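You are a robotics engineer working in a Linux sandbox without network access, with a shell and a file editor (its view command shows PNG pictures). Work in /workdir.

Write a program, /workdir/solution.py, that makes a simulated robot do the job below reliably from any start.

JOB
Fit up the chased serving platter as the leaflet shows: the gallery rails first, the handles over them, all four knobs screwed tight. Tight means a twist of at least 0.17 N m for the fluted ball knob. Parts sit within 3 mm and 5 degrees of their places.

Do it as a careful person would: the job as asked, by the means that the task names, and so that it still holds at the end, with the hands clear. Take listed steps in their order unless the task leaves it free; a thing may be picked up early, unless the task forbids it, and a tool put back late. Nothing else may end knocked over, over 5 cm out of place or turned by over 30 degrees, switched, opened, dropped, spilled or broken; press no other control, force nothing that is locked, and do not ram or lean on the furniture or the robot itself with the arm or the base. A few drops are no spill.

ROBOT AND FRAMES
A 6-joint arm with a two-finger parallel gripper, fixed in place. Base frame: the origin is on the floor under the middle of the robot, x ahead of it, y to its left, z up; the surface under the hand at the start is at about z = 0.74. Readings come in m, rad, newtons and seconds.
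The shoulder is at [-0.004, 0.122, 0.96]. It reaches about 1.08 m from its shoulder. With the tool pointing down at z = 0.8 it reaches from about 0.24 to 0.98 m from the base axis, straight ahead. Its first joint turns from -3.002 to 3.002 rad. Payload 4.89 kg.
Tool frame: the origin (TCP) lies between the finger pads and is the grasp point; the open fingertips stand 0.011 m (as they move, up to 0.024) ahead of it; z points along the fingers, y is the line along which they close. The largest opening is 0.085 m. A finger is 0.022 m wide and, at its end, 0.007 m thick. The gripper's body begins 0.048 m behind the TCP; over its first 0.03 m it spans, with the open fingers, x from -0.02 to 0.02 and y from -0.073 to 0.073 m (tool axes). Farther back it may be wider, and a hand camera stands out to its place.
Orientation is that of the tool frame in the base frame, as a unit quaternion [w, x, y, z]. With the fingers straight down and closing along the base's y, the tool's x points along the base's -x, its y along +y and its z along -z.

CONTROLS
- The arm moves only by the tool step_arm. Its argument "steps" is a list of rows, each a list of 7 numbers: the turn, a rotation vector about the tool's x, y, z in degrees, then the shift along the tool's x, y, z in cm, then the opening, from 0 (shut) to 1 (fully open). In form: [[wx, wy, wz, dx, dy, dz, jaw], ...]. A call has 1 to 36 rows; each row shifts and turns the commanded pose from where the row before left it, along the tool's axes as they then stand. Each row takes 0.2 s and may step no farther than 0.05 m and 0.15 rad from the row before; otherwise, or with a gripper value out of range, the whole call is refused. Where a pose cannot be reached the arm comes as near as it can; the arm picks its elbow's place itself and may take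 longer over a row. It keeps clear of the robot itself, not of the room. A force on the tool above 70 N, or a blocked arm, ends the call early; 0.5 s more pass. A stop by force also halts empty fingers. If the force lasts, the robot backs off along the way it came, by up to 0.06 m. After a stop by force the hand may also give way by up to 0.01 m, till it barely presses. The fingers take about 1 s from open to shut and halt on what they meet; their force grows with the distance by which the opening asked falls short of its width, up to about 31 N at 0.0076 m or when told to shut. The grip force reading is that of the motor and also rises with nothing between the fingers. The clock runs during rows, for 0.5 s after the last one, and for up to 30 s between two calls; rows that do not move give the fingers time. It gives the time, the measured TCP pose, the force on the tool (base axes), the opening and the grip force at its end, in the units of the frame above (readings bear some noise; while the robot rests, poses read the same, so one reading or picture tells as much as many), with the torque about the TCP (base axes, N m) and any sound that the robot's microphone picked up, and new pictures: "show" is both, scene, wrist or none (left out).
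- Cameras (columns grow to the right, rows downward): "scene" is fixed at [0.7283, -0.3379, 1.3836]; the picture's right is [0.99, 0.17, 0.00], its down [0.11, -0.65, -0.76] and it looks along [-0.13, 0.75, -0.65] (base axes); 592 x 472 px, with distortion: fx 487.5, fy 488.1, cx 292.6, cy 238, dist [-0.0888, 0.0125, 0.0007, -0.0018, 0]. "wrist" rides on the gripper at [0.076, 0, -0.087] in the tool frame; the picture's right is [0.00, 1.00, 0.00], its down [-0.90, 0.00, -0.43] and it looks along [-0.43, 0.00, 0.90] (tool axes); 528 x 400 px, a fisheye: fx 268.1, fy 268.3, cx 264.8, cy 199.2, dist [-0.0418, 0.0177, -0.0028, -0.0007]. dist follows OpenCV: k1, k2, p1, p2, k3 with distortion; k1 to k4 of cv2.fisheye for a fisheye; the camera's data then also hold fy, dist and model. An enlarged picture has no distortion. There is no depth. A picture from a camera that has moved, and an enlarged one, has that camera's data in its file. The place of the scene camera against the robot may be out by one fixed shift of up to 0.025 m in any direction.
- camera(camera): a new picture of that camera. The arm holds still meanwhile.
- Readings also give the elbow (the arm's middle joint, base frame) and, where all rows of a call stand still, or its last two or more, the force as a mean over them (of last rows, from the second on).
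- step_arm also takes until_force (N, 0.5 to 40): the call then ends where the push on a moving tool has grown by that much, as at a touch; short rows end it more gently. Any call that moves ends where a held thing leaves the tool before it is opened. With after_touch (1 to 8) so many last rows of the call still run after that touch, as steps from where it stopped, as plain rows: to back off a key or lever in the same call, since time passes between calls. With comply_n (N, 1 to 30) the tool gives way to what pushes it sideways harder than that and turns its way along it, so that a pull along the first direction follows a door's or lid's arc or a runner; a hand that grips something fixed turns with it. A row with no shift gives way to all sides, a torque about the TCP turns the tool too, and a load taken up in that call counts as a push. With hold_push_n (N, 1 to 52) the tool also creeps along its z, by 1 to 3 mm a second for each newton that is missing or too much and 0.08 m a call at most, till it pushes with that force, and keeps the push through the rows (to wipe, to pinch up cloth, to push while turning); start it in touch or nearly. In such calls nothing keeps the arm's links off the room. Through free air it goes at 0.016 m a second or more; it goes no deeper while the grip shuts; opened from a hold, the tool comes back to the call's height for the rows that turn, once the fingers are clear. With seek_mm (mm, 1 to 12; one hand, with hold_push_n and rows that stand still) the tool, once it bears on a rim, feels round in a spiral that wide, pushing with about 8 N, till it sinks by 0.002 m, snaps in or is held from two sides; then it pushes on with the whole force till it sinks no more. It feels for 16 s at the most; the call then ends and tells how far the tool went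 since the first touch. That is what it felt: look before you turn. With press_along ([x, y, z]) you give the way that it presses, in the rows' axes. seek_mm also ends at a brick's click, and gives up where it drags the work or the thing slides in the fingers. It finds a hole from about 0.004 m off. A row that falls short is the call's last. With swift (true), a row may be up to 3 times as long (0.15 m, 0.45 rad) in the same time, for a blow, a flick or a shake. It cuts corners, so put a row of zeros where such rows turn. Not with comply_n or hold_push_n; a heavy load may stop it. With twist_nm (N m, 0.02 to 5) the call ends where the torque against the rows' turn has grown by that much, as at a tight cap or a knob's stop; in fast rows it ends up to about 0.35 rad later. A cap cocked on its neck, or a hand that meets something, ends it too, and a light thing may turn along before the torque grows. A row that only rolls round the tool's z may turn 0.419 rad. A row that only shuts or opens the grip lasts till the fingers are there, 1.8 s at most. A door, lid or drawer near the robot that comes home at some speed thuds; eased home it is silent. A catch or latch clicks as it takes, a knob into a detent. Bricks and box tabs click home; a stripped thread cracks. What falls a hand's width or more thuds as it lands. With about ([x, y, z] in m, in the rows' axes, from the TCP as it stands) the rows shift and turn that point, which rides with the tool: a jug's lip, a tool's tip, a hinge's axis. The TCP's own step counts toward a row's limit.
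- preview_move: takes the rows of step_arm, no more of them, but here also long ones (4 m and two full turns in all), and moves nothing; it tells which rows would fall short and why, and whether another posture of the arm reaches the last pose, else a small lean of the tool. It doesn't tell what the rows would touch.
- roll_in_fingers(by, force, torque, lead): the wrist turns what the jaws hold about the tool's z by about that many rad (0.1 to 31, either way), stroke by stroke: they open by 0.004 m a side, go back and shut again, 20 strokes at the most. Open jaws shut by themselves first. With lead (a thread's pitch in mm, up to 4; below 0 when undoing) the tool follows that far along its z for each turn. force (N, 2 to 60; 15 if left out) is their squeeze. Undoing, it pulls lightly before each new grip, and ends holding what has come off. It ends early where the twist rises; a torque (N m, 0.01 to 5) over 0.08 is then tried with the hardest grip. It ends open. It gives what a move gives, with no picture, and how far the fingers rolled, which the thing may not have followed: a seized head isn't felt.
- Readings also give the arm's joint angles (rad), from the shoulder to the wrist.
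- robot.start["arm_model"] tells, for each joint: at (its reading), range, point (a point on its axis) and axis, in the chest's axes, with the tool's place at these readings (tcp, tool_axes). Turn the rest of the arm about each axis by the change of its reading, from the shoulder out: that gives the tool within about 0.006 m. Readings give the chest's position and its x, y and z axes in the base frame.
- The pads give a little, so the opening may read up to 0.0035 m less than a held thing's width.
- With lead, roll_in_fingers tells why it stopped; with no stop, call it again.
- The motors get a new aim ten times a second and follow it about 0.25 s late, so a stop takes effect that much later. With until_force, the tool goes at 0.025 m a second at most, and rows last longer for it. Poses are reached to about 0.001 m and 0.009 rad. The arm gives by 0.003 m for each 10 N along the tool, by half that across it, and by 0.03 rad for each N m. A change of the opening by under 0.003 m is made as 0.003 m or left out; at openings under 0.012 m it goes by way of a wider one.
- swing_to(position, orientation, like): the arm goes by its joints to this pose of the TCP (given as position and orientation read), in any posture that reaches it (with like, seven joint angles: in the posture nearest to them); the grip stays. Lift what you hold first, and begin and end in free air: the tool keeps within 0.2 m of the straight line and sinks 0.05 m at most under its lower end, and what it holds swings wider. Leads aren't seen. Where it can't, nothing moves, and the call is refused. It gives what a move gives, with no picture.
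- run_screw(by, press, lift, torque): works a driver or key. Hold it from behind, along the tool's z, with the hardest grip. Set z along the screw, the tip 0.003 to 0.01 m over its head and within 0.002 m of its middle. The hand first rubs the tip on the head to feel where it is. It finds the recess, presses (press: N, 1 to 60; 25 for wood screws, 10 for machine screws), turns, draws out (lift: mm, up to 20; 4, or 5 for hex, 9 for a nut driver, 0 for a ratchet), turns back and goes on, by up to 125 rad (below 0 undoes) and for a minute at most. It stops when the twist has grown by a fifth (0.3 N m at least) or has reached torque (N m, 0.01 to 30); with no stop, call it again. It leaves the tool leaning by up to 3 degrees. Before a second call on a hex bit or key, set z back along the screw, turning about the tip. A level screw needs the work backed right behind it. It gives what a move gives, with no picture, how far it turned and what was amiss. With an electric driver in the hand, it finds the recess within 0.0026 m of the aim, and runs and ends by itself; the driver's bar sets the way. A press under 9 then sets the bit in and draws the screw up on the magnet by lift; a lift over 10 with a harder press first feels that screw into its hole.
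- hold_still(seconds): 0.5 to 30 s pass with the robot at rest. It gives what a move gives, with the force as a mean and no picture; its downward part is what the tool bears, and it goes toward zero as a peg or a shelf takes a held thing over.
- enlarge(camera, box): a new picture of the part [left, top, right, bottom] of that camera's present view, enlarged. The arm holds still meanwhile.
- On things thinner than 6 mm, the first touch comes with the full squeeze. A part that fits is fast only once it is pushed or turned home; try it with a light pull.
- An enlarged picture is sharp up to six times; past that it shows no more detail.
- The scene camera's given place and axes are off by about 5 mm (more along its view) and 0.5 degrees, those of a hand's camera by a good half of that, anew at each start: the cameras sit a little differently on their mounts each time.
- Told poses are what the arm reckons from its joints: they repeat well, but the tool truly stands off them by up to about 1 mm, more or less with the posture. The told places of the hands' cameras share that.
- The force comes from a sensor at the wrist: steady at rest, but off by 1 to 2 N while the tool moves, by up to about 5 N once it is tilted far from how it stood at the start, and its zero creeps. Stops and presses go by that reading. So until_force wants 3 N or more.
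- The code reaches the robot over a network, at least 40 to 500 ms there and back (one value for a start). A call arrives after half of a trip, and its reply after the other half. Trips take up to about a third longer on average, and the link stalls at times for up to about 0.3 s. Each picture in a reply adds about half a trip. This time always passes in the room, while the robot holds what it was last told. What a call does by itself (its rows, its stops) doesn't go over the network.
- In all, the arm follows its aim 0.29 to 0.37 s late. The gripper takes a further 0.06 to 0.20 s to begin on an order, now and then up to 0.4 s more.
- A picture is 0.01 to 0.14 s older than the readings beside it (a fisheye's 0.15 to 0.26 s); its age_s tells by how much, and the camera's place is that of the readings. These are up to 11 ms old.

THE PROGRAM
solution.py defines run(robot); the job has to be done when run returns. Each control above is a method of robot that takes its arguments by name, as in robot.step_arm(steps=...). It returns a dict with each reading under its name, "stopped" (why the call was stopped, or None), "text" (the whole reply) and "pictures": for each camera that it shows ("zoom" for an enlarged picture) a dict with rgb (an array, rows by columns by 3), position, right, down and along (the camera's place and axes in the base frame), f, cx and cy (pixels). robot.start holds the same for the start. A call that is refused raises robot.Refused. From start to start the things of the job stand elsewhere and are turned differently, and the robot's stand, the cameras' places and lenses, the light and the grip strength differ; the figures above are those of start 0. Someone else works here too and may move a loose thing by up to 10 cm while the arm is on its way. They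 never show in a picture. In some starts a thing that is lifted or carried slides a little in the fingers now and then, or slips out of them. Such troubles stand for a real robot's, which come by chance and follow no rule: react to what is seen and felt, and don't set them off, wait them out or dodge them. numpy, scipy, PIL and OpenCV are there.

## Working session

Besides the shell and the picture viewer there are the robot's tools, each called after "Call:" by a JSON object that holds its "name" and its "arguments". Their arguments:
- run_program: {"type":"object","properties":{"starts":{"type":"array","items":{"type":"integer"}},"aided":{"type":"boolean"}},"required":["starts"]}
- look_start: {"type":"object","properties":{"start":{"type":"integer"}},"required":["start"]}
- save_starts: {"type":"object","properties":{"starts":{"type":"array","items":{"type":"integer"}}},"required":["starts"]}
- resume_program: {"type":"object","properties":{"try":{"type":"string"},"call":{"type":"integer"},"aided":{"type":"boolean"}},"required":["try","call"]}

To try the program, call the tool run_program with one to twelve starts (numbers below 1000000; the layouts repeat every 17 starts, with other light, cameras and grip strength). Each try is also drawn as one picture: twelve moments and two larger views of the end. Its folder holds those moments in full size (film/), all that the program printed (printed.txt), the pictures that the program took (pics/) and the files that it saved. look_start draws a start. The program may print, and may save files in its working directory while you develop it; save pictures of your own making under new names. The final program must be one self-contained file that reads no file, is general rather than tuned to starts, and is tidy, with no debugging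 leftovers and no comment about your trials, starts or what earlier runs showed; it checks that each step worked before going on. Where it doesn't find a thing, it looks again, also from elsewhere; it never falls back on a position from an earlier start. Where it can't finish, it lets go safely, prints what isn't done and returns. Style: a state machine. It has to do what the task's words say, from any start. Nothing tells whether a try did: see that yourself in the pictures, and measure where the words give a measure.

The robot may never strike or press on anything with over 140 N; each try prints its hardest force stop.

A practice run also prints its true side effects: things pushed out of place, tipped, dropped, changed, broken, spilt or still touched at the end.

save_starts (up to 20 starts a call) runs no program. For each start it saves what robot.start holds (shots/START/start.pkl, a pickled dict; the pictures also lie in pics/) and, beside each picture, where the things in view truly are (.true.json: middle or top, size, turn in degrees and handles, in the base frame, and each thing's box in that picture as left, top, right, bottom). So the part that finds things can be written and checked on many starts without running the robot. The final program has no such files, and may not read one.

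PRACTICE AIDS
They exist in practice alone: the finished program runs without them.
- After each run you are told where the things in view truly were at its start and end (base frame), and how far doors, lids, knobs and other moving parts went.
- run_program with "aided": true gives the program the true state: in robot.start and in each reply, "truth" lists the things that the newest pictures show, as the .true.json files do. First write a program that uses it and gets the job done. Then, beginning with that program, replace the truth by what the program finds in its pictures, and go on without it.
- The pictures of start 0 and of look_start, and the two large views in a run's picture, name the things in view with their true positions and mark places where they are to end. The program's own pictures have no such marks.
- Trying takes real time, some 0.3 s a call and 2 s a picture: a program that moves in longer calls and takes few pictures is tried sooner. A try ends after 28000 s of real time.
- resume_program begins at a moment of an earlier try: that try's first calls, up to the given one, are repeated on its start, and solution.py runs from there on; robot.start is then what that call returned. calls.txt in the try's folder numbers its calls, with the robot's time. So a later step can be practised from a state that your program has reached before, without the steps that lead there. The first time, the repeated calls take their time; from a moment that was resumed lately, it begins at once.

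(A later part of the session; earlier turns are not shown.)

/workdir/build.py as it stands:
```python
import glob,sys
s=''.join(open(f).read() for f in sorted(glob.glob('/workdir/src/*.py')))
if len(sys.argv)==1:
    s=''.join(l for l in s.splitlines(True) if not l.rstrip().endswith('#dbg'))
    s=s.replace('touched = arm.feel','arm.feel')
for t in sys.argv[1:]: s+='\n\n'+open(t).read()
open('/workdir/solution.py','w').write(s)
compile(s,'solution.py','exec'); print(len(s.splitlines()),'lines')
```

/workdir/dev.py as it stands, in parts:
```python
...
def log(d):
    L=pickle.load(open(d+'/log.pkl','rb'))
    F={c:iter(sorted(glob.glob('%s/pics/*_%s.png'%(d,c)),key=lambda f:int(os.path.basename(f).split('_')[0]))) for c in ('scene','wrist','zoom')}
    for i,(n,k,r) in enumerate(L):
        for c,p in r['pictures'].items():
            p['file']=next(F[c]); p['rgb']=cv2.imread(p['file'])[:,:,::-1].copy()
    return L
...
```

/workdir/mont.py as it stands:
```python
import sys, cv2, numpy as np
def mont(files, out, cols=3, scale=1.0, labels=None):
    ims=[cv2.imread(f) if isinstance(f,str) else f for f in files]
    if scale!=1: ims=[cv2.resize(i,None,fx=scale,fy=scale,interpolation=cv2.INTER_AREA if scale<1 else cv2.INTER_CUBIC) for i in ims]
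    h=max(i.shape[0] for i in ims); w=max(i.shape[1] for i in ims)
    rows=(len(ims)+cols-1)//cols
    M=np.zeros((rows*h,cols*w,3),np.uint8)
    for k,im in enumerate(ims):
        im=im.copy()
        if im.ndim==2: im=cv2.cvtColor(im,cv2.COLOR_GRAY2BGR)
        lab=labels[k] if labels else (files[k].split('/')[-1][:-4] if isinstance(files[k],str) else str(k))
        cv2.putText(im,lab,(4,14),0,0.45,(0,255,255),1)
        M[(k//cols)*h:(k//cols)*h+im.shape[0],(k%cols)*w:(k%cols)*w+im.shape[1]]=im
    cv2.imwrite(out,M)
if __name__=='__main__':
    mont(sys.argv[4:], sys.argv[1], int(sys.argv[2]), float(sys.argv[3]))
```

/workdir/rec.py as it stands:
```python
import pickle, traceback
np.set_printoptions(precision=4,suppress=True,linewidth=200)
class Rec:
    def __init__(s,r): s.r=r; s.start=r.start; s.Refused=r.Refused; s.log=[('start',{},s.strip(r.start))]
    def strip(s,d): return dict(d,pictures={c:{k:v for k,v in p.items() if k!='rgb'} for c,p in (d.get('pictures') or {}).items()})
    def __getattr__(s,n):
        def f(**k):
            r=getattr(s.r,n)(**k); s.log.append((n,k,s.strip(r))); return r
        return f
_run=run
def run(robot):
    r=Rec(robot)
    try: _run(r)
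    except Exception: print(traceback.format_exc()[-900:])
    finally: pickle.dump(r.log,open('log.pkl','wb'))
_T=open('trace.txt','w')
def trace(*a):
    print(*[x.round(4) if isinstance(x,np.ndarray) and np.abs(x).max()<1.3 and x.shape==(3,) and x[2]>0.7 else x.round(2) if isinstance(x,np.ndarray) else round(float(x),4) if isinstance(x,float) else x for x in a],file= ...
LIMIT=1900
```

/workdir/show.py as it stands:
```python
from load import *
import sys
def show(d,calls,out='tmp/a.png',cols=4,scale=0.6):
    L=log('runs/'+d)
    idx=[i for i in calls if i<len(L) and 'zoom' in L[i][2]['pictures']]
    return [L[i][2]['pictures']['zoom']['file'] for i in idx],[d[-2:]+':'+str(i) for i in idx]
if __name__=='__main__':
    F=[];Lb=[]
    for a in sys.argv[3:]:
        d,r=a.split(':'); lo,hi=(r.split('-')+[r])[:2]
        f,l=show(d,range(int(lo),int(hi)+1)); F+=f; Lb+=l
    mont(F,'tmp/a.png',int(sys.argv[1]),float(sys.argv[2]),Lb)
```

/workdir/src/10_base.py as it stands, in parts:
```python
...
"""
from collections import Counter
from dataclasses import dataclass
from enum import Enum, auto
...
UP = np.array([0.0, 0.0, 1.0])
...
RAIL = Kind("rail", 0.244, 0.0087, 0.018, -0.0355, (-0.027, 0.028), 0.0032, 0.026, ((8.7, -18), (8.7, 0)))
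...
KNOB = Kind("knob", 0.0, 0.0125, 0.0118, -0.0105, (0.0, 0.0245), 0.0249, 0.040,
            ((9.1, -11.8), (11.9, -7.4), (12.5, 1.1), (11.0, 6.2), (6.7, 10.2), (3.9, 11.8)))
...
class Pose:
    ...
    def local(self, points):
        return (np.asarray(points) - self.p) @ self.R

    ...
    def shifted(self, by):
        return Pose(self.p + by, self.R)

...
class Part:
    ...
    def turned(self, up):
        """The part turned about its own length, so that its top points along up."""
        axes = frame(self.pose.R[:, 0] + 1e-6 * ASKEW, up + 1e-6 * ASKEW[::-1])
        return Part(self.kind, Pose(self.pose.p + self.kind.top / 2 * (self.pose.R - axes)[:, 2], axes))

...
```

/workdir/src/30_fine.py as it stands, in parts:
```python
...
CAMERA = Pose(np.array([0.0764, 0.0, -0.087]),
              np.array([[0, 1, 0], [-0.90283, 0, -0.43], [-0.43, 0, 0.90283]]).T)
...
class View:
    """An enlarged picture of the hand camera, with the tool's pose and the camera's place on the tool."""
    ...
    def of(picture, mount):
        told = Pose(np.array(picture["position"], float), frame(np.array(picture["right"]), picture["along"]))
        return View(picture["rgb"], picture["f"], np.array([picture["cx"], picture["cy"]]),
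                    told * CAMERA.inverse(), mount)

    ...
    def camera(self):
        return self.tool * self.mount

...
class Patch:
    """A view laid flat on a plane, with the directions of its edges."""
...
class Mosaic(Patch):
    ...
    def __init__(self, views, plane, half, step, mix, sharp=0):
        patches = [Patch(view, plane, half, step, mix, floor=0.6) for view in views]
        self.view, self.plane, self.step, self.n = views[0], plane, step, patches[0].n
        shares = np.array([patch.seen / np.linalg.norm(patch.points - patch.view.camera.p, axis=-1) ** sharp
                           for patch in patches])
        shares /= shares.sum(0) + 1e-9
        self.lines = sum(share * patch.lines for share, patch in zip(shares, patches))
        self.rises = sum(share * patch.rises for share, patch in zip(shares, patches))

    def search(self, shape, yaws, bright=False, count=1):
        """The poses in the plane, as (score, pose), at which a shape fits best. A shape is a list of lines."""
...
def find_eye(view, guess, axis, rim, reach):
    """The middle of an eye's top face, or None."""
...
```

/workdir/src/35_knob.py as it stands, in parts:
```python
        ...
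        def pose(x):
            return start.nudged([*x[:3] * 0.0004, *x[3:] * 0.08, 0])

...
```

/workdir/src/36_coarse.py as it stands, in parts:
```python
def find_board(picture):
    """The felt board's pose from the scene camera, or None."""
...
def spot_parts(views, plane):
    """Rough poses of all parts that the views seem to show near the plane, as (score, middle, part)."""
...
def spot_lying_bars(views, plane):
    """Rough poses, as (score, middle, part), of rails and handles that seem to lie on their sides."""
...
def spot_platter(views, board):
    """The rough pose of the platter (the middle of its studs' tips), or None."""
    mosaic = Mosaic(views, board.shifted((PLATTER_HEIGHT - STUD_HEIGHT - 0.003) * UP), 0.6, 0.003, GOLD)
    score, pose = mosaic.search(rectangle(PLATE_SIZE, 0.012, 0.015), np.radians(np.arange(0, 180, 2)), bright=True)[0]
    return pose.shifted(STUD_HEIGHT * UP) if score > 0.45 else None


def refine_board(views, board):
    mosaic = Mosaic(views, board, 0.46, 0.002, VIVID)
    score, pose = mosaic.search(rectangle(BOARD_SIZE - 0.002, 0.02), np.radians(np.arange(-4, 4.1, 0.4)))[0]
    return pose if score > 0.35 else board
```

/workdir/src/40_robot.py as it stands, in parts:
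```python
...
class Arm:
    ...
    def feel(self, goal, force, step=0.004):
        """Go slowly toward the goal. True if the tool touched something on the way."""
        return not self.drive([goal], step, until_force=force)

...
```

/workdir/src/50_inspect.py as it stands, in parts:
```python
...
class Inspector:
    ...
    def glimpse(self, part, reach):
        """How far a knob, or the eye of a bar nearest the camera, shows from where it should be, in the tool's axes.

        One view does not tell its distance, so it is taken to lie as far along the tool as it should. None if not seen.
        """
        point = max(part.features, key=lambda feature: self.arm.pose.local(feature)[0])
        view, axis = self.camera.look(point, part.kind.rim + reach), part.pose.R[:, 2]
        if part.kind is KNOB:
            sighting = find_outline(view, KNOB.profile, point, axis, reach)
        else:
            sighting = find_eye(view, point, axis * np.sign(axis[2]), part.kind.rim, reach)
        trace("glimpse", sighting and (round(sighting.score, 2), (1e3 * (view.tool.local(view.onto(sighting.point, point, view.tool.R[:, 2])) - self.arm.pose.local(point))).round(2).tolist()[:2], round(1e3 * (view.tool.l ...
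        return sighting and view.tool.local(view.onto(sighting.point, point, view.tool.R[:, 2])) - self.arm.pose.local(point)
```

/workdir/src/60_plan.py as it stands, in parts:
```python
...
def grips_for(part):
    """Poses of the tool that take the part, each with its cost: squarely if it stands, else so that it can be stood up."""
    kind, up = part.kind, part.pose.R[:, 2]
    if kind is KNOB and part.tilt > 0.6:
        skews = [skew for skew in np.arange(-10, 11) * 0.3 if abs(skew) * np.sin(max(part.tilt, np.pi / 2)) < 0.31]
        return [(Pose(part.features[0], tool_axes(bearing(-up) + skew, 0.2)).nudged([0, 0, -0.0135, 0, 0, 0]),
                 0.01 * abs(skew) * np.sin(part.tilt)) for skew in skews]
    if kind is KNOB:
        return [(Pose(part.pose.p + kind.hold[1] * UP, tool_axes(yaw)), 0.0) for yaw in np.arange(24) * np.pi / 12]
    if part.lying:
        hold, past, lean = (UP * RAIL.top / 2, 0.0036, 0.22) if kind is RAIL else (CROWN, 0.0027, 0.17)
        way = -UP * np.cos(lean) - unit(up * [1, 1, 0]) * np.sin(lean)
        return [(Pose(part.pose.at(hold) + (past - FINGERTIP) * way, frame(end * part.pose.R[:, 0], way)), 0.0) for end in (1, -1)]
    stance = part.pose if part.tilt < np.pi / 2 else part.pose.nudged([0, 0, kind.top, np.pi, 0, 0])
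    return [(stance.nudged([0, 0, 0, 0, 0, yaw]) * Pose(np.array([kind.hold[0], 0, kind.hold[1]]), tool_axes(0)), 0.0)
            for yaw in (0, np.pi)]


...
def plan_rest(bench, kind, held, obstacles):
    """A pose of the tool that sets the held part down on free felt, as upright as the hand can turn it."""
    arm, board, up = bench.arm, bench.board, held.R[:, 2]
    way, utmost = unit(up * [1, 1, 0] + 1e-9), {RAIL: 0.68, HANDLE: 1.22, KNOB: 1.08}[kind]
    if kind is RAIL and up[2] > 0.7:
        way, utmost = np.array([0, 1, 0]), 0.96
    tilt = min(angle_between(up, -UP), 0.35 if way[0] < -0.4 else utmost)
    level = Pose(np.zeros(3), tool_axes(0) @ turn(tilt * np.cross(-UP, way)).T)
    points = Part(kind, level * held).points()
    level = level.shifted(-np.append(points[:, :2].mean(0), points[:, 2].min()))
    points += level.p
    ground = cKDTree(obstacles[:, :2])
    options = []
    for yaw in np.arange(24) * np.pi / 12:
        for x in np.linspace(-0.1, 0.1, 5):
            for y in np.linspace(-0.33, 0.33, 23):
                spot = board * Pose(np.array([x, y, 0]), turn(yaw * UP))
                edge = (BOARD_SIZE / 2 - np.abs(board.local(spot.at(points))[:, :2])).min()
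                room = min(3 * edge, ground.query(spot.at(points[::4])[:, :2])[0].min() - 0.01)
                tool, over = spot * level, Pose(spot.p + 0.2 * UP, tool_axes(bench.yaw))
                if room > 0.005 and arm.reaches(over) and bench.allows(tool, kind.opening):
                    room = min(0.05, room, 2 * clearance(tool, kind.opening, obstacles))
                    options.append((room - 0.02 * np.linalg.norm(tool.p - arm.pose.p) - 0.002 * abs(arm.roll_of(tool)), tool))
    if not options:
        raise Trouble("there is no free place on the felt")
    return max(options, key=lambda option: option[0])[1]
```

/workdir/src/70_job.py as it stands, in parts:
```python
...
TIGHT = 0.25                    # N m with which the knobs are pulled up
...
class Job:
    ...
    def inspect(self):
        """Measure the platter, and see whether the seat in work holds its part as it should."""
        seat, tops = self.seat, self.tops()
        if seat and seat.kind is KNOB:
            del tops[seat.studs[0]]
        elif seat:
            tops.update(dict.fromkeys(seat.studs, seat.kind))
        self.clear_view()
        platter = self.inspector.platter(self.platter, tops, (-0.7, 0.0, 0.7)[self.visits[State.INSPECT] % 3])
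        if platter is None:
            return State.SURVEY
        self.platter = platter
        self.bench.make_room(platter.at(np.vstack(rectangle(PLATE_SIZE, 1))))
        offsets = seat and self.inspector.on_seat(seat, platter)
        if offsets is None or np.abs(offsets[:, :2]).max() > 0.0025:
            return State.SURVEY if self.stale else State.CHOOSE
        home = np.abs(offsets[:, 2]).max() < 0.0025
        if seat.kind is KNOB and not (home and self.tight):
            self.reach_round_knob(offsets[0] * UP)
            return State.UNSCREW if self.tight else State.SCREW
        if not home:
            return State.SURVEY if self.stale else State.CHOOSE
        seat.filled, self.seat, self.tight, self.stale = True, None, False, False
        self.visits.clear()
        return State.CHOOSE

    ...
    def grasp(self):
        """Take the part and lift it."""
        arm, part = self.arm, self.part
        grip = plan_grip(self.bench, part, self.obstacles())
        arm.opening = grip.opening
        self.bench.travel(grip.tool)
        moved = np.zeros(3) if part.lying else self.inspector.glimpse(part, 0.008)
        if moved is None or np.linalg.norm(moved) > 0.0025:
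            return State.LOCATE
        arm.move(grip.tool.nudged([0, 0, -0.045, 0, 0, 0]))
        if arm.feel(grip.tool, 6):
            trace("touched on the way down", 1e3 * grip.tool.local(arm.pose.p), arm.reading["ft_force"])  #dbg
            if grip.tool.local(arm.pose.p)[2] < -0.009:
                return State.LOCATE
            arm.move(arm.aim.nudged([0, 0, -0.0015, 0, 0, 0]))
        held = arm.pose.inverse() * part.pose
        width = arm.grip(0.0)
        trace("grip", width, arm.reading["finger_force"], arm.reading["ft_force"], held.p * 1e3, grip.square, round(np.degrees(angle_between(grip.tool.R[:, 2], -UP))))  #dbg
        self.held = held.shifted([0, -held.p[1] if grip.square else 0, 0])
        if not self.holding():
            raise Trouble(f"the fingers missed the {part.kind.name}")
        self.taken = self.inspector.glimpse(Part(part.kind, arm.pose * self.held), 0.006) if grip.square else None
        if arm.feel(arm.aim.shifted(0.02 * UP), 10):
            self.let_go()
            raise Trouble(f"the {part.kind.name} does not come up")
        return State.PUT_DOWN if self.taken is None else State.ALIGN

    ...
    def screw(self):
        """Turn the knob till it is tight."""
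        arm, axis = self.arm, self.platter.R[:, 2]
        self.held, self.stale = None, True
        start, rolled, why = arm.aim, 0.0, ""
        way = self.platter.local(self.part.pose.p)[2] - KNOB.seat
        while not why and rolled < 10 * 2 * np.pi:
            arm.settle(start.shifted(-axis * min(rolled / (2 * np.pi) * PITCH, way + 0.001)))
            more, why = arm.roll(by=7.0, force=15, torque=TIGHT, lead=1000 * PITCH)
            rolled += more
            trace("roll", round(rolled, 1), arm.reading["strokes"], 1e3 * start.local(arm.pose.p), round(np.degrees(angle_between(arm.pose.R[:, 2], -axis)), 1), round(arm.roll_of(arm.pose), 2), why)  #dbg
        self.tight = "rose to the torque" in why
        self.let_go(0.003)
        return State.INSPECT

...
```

```bash
cd /workdir && cat runs/014_start60/calls.txt | tail -5 | cut -c1-200; cat runs/014_start60/printed.txt; cat dev.py load.py; sed -n 1,40p runs/014_start65/trace.txt | cut -c1-200
```

```text
15 22.8 s enlarge
16 25.7 s step_arm
17 25.8 s enlarge
18 28.3 s step_arm
19 28.3 s enlarge
import pickle, json, numpy as np, cv2, glob, os
from mont import mont
np.set_printoptions(precision=4,suppress=True,linewidth=200)
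def loadpic(path):
    d=json.load(open(path[:-4]+'.json'))
    for k in ('position','right','down','along','dist'):
        if k in d: d[k]=np.array(d[k],float)
    d['rgb']=cv2.imread(path)[:,:,::-1].copy()
    return d
def start(i): return pickle.load(open(f'shots/{i}/start.pkl','rb'))
def truth(i):
    out={}
    for c in ('scene','wrist'):
        for t in json.load(open(f'shots/{i}/pics/000_{c}.true.json'))['things']: out[(t['name'],tuple(t['centre']))]=t
    return list(out.values())
def save(name,rgb): cv2.imwrite(name,np.clip(rgb,0,255).astype(np.uint8)[:,:,::-1] if rgb.ndim==3 else np.clip(rgb,0,255).astype(np.uint8))
def datasets(pat='runs/00[78]_*/data.pkl'):
    for f in sorted(glob.glob(pat),key=lambda f:int(f.split('start')[1].split('/')[0])):
        yield int(f.split('start')[1].split('/')[0]),pickle.load(open(f,'rb'))
def log(d):
    L=pickle.load(open(d+'/log.pkl','rb'))
    F={c:iter(sorted(glob.glob('%s/pics/*_%s.png'%(d,c)),key=lambda f:int(os.path.basename(f).split('_')[0]))) for c in ('scene','wrist','zoom')}
    for i,(n,k,r) in enumerate(L):
        for c,p in r['pictures'].items():
            p['file']=next(F[c]); p['rgb']=cv2.imread(p['file'])[:,:,::-1].copy()
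    return L
def runs(pat): return sorted(glob.glob('/workdir/runs/'+pat),key=lambda f:int(f.split('start')[1]))
def things(L,upto=None):
    out={}
    for n,k,r in L[:upto]:
        for t in r.get('truth') or []:
            key=[q for q in out if q[0]==t['name'] and np.linalg.norm(np.subtract(q[1],t['centre']))<0.004]
            out[key[0] if key else (t['name'],tuple(t['centre']))]=t
    return list(out.values())
import glob
from dev import *
exec(''.join(open(f).read() for f in sorted(glob.glob('/workdir/src/*.py'))))
def trace(*a): pass
def unpack(x):
    if isinstance(x,tuple) and x and isinstance(x[0],str):
        if x[0]=='View': return View(cv2.imread(x[1][0])[:,:,::-1].copy(),x[2],x[3],unpack(x[4]),unpack(x[5]))
        if x[0]=='Pose': return Pose(x[1],x[2])
        if x[0]=='Kind': return {'rail':RAIL,'handle':HANDLE,'knob':KNOB}[x[1]]
    if isinstance(x,list): return [unpack(y) for y in x]
    return x
def finds(pat,name):
    for d in runs(pat):
        if os.path.exists(d+'/finds.pkl'):
            for e in pickle.load(open(d+'/finds.pkl','rb')):
                if e[0]==name: yield (int(d.split('start')[1]),)+e[1:]
== BEGIN 0.0 1
== SURVEY 3.4 2
[('r', 0.69, [0.503, 0.661]), ('r', 0.65, [0.52, 0.331]), ('h', 0.72, [0.873, 0.311]), ('h', 0.68, [0.326, 0.703]), ('k', 0.83, [0.378, 0.519]), ('k', 0.81, [0.829, 0.188]), ('k', 0.81, [0.427, 0.807]
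== INSPECT 29.0 20
platter 20 20 [0.5992 0.5125 0.8001] [-0.03 -0.07] 46.3857 [ 0.37 -0.18 -3.15]
== CHOOSE 77.2 47
== LOCATE 77.2 47
rail 4 [(0.92, 0.01), (0.92, 0.01), (0.91, 0.01), (0.91, 0.02)] [0.5018 0.6566 0.7509] [-0.85 -4.    8.89]
== GRASP 87.6 55
glimpse (0.91, [0.08, 0.78], np.float64(0.5)) 0.0255
grip 0.0031 27.8 [-0.2, -0.1, 0.2] [-26.09  -0.55  29.1 ] True 0
glimpse (0.9, [0.01, 0.44], np.float64(-0.5)) 0.0031
== ALIGN 99.2 62
dropped rail [0.4985 0.607  0.8733]
[('r', 0.65, [0.518, 0.33]), ('h', 0.72, [0.872, 0.309]), ('h', np.float64(0.66), [0.326, 0.701]), ('k', 0.83, [0.426, 0.805]), ('k', 0.82, [0.379, 0.516]), ('k', 0.82, [0.62, 0.356]), ('k', 0.81, [0.
== CHOOSE 147.9 96
== LOCATE 147.9 96
rail 0 [None, None, None, None] [0.5419 0.5988 0.751 ] [0. 0. 0.]
lying rail 4 [0.69, 0.42, 0.69, 0.46] [0.5492 0.5926 0.7555] [-0.72  0.69 -0.  ] [ 0.69 -0.02 -4.46]
== GRASP 185.4 104
touched on the way down [-0.41  0.11 -8.79] [-0.4, -0.9, 0.9]
grip 0.0 22.4 [-0.2, -0.6, 0.0] [ 0.05 -9.66 32.44] False 13
TROUBLE the fingers missed the rail [0.5373 0.604  0.7851]
== RECOVER 195.6 109
== SURVEY 199.8 112
[('r', 0.67, [0.52, 0.328]), ('h', 0.71, [0.873, 0.309]), ('h', 0.69, [0.325, 0.701]), ('k', 0.82, [0.828, 0.184]), ('k', 0.82, [0.378, 0.517]), ('k', 0.81, [0.428, 0.805]), ('k', 0.78, [0.622, 0.357]
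== INSPECT 227.5 130
== CHOOSE 227.5 130
== LOCATE 227.5 130
rail 0 [None, None, None, None] [0.5431 0.5978 0.751 ] [0. 0. 0.]
lying rail 3 [0.68, 0.41, 0.69, 0.45] [0.5492 0.5925 0.7558] [-0.72  0.69  0.  ] [-0.36  0.92 -4.16]
== GRASP 256.5 138
touched on the way down [ 0.32 -0.   -8.55] [-0.2, -0.1, 0.6]
grip 0.0 25.1 [-0.7, -0.2, -0.1] [-0.49 -8.5  31.88] False 13
TROUBLE the fingers missed the rail [0.5377 0.6027 0.7851]
== RECOVER 266.9 143
== SURVEY 271.1 146
[('r', 0.65, [0.518, 0.33]), ('h', 0.72, [0.873, 0.309]), ('h', np.float64(0.67), [0.326, 0.701]), ('k', 0.83, [0.426, 0.804]), ('k', 0.82, [0.379, 0.516]), ('k', 0.81, [0.62, 0.356]), ('k', 0.81, [0.
== INSPECT 315.9 178
== CHOOSE 315.9 178
```

```bash
cd /workdir && cat > t23.py <<'E'
from load import *
import resource, time, sys
d=sys.argv[1]
L=log(d)
views=[]
for i,(n,k,r) in enumerate(L[:20]):
    if 'zoom' in r['pictures']: views.append(View.of(r['pictures']['zoom'],CAMERA))
board=find_board(L[0][2]['pictures']['scene'])
def mem(s): print(s,round(resource.getrusage(0).ru_maxrss/1024),'MB',round(time.process_time(),1),'s')
print(len(views),views[0].rgb.shape); mem('load')
board=refine_board(views,board); mem('board')
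plane=board.shifted(0.01*UP)
spot_platter(views,board); mem('platter')
spot_parts(views,plane); mem('parts')
spot_lying_bars(views,plane); mem('lying')
E
python3 t23.py runs/014_start44; free -m; nproc
```

```text
8 (528, 528, 3)
load 198 MB 1.5 s
board 311 MB 2.1 s
platter 311 MB 3.3 s
parts 585 MB 10.5 s
lying 670 MB 22.9 s
               total        used        free      shared  buff/cache   available
Mem:            3984         347        3512          13         351        3637
Swap:              0           0           0
2
```

```bash
cd /workdir && python3 - <<'E'
import pickle,numpy as np
L=pickle.load(open('runs/014_start61/log.pkl','rb'))
for i,(n,k,r) in enumerate(L):
    if r.get('stopped'): print(i,n,r['stopped'][:150],r['position'],r['ft_force'])
E
python3 show.py 4 0.5 014_start65:96-104
```

```text
63 step_arm stopped in row 25: the force on the tool changed by as much as was asked; the commanded pose now lies on the row's line, as far along as the tool got [0.4107, 0.4812, 0.7728] [-0.4, 1.7, 4.5]
80 step_arm stopped in row 6: the force on the tool passed its limit at 70 N (the readings are from after the stop); the commanded pose is now the measured one [0.4229, 0.5069, 0.7912] [0.1, -0.5, -1.0]
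170 step_arm stopped in row 25: the force on the tool changed by as much as was asked; the commanded pose now lies on the row's line, as far along as the tool got [0.3981, 0.4913, 0.7781] [0.0, -0.5, -0.9]
241 step_arm stopped in row 25: the force on the tool changed by as much as was asked; the commanded pose now lies on the row's line, as far along as the tool got [0.7325, 0.1545, 0.8025] [-4.5, -3.4, 0.9]
273 step_arm stopped in row 25: the force on the tool changed by as much as was asked; the commanded pose now lies on the row's line, as far along as the tool got [0.3514, 0.5738, 0.7996] [0.5, -0.1, 0.7]
329 step_arm stopped in row 26: the force on the tool changed by as much as was asked; the commanded pose now lies on the row's line, as far along as the tool got [0.4186, 0.3848, 0.7748] [-3.7, -2.0, 2.9]
351 step_arm stopped in row 25: the force on the tool changed by as much as was asked; the commanded pose now lies on the row's line, as far along as the tool got [0.4146, 0.3769, 0.774] [0.4, -0.6, 0.2]
```

```bash
cd /workdir && python3 - <<'E'
import pickle,numpy as np
np.set_printoptions(precision=2,suppress=True,linewidth=200)
L=pickle.load(open('runs/014_start61/log.pkl','rb'))
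for i in range(76,84):
    n,k,r=L[i]
    print(i,n,{a:b for a,b in k.items() if a!='steps'},len(k.get('steps',[])),np.array(k['steps'][0]) if 'steps' in k else '',r.get('position'),r.get('ft_force'),r.get('width'),r.get('stopped'))
E
```

```text
76 step_arm {} 5 [0.   0.   0.   0.   0.   0.   0.31] [0.4222, 0.5079, 0.8689] [-0.1, -1.2, -0.6] 0.0255 None
77 step_arm {} 3 [-0.   -0.    0.    0.    0.98  2.13  0.31] [0.415, 0.5133, 0.8231] [-0.5, -0.4, -0.6] 0.0255 None
78 step_arm {'until_force': 6} 12 [-0.   -0.   -0.    0.   -0.    0.37  0.31] [0.4223, 0.5079, 0.7793] [-0.3, -0.8, -0.4] 0.0255 None
79 step_arm {} 1 [-0. -0. -0.  0.  0.  0.  0.] [0.4227, 0.5075, 0.7864] [-2.1, -3.8, 15.3] 0.0065 None
80 step_arm {'until_force': 10} 6 [-0.   -0.    0.   -0.   -0.08 -0.32  0.  ] [0.4229, 0.5069, 0.7912] [0.1, -0.5, -1.0] 0.0 stopped in row 6: the force on the tool passed its limit at 70 N (the readings are from after the stop); the commanded pose is now the measured one
81 step_arm {} 1 [-0.   -0.    0.    0.    0.    0.    0.14] [0.4229, 0.507, 0.7915] [0.1, -0.4, -1.0] 0.012 None
82 step_arm {} 5 [-0.   -0.   -0.    0.   -0.   -0.75  0.14] [0.4176, 0.5111, 0.8212] [-0.1, -1.3, -1.0] 0.012 None
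83 step_arm {} 1 [-0.   -0.    0.    0.    0.    0.    0.14] [0.4176, 0.5111, 0.8211] [-0.1, -1.5, -0.9] 0.012 None
```

View /workdir/tmp/a.png

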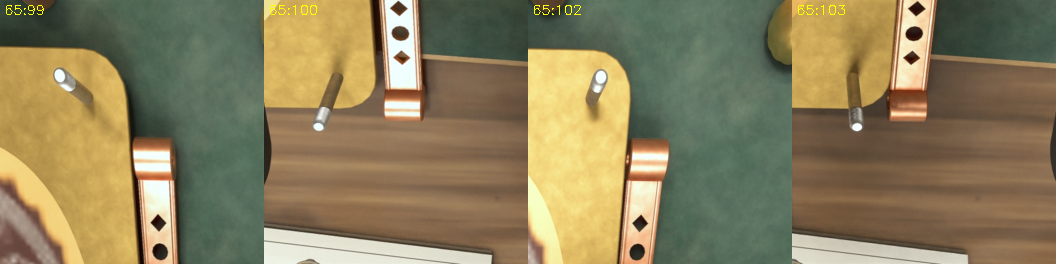

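```bash
cd /workdir && python3 - <<'E'
import pickle,glob,re,collections
C=collections.Counter()
ex={}
for f in glob.glob('runs/*/log.pkl'):
    try: L=pickle.load(open(f,'rb'))
    except Exception: continue
    for n,k,r in L:
        if n=='roll_in_fingers':
            s=re.sub(r'[\d.]+','#',r.get('stopped') or 'None'); C[s]+=1; ex.setdefault(s,[]).append((f.split('/')[1],k.get('torque'),re.findall(r'[\d.]+\d',r.get('stopped') or '')))
            last=r
for s,c in C.items(): print(c,s,ex[s][-12:] if s!='None' else '')
print(last['text']); print(last.keys())
E
```

```text
213 None 
40 the twist at the wrist rose to the torque asked for [('011_start51', 0.27, []), ('011_start51', 0.27, []), ('011_start51', 0.27, []), ('011_start51', 0.27, []), ('011_start59', 0.27, []), ('011_start59', 0.27, []), ('011_start59', 0.27, []), ('011_start59', 0.27, []), ('011_start55', 0.27, []), ('011_start55', 0.27, []), ('011_start55', 0.27, []), ('011_start55', 0.27, [])]
4 the grip shut on nothing [('011_start52', 0.27, []), ('010_start41', 0.27, []), ('010_start41', 0.27, []), ('011_start67', 0.27, [])]
9 it turns too hard, or the strokes slip, at about # N m [('010_start41', 0.27, ['0.09']), ('010_start41', 0.27, ['0.09']), ('010_start41', 0.27, ['0.10']), ('010_start41', 0.27, ['0.09']), ('010_start41', 0.27, ['0.08']), ('010_start41', 0.27, ['0.10']), ('010_start41', 0.27, ['0.09']), ('010_start41', 0.27, ['0.09']), ('011_start66', 0.27, ['0.26'])]
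clock: 1487.1
position: [0.6358, 0.5695, 0.8127]
orientation: [0.001, -0.185, 0.983, 0.001]
ft_force: [0.6, -0.4, 1.5]
mean force: [0.49, -0.46, 1.48]
moment: [0.05, 0.09, -0.01]
width: 0.0367
finger_force: 0.0
joint angles: [0.613, 0.929, 0.0, 1.065, 1.995, 1.569, 0.241]
elbow: [0.3342, 0.202, 1.2149]
chest position: [-0.0, -0.0001, 0.96]
chest axes: [[1.0, 0.0, 0.0], [0.0, 1.0, 0.0], [0.0, 0.0, 1.0]]
fingers rolled: 1.187
strokes: 3
stopped: the twist at the wrist rose to the torque asked for
dict_keys(['stopped', 'text', 'clock', 'position', 'orientation', 'ft_force', 'mean force', 'moment', 'width', 'finger_force', 'joint angles', 'elbow', 'chest position', 'chest axes', 'fingers rolled', 'strokes', 'truth', 'pictures'])
```

```bash
cd /workdir && python3 - <<'E'
import re
def sub(f,a,b):
    s=open(f).read(); assert s.count(a)==1,(f,a,s.count(a)); open(f,'w').write(s.replace(a,b))
sub('src/30_fine.py','''        patches = [Patch(view, plane, half, step, mix, floor=0.6) for view in views]
        self.view, self.plane, self.step, self.n = views[0], plane, step, patches[0].n
        shares = np.array([patch.seen / np.linalg.norm(patch.points - patch.view.camera.p, axis=-1) ** sharp
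                           for patch in patches])
        shares /= shares.sum(0) + 1e-9
        self.lines = sum(share * patch.lines for share, patch in zip(shares, patches))
        self.rises = sum(share * patch.rises for share, patch in zip(shares, patches))
''','''        self.view, self.plane, self.step, self.n = views[0], plane, step, int(round(half / step))
        lines, rises, shares = 0, 0, 1e-9
        for view in views:
            patch = Patch(view, plane, half, step, mix, floor=0.6)
            share = patch.seen / np.linalg.norm(patch.points - view.camera.p, axis=-1) ** sharp
            lines, rises, shares = lines + share * patch.lines, rises + share * patch.rises, shares + share
        self.lines, self.rises = (lines / shares).astype(np.complex64), (rises / shares).astype(np.complex64)
''')
sub('src/50_inspect.py','''        point = max(part.features, key=lambda feature: self.arm.pose.local(feature)[0])
''','''        if part.kind is not KNOB and part.tilt > np.pi / 2:
            part = part.turned(-part.pose.R[:, 2])
        point = max(part.features, key=lambda feature: self.arm.pose.local(feature)[0])
''')
sub('src/50_inspect.py','find_eye(view, point, axis * np.sign(axis[2]), part.kind.rim, reach)','find_eye(view, point, axis, part.kind.rim, reach)')
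sub('src/70_job.py','if arm.feel(arm.aim.shifted(0.02 * UP), 10):','if arm.feel(arm.aim.shifted(0.02 * UP), np.clip(10 + arm.reading["ft_force"][2], 10, 40)):')
sub('src/70_job.py','''        self.tight = "rose to the torque" in why
''','''        slipped_at = re.search(r"at about ([\\d.]+) N m", why)
        self.tight = float(slipped_at[1]) > 0.85 * TIGHT if slipped_at else "rose to the torque" in why
''')
sub('src/10_base.py','from collections import Counter\n','import re\nfrom collections import Counter\n')
sub('src/70_job.py','home = np.abs(offsets[:, 2]).max() < 0.0025','home = np.abs(offsets[:, 2]).max() < (0.0035 if seat.kind is KNOB else 0.0025)')
sub('src/60_plan.py','(UP * RAIL.top / 2, 0.0036, 0.22)','(UP * RAIL.top / 2, 0.0052, 0.19)')
sub('src/60_plan.py','RAIL: 0.68,','RAIL: 0.70,')
E
python3 t23.py runs/014_start44; grep -h "on seat" runs/011_*/trace.txt | grep -v "\], \[" | awk '{print $NF}' | tr -d ']' | sort -n | tr '\n' ' '
```

```text
8 (528, 528, 3)
load 198 MB 1.4 s
board 242 MB 1.9 s
platter 242 MB 3.0 s
parts 369 MB 9.7 s
lying 415 MB 22.2 s
-2.3 -1.6 -1.4 -1.2 -1.1 -1.0 -0.8 -0.7 -0.7 -0.7 -0.7 -0.6 -0.5 -0.5 -0.4 -0.4 -0.4 -0.4 -0.4 -0.4 -0.3 -0.3 -0.3 -0.2 -0.2 -0.2 -0.2 -0.2 -0.2 -0.1 -0.0 0.0 0.0 0.0 0.0 0.0 0.0 0.0 0.0 0.0 0.0 0.0 0.1 0.1 0.2 0.2 0.3 0.3 0.3 0.4 0.5 0.5 0.6 1.0 1.2 1.4 1.4 
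```

```bash
cd /workdir && python3 build.py rec.py && python3 -c "import ast;ast.parse(open('solution.py').read())" && tail -3 solution.py
```

```text
1518 lines
def trace(*a):
    print(*[x.round(4) if isinstance(x,np.ndarray) and np.abs(x).max()<1.3 and x.shape==(3,) and x[2]>0.7 else x.round(2) if isinstance(x,np.ndarray) else round(float(x),4) if isinstance(x,float) else x for x in a],file=_T,flush=True)
LIMIT=1900
```

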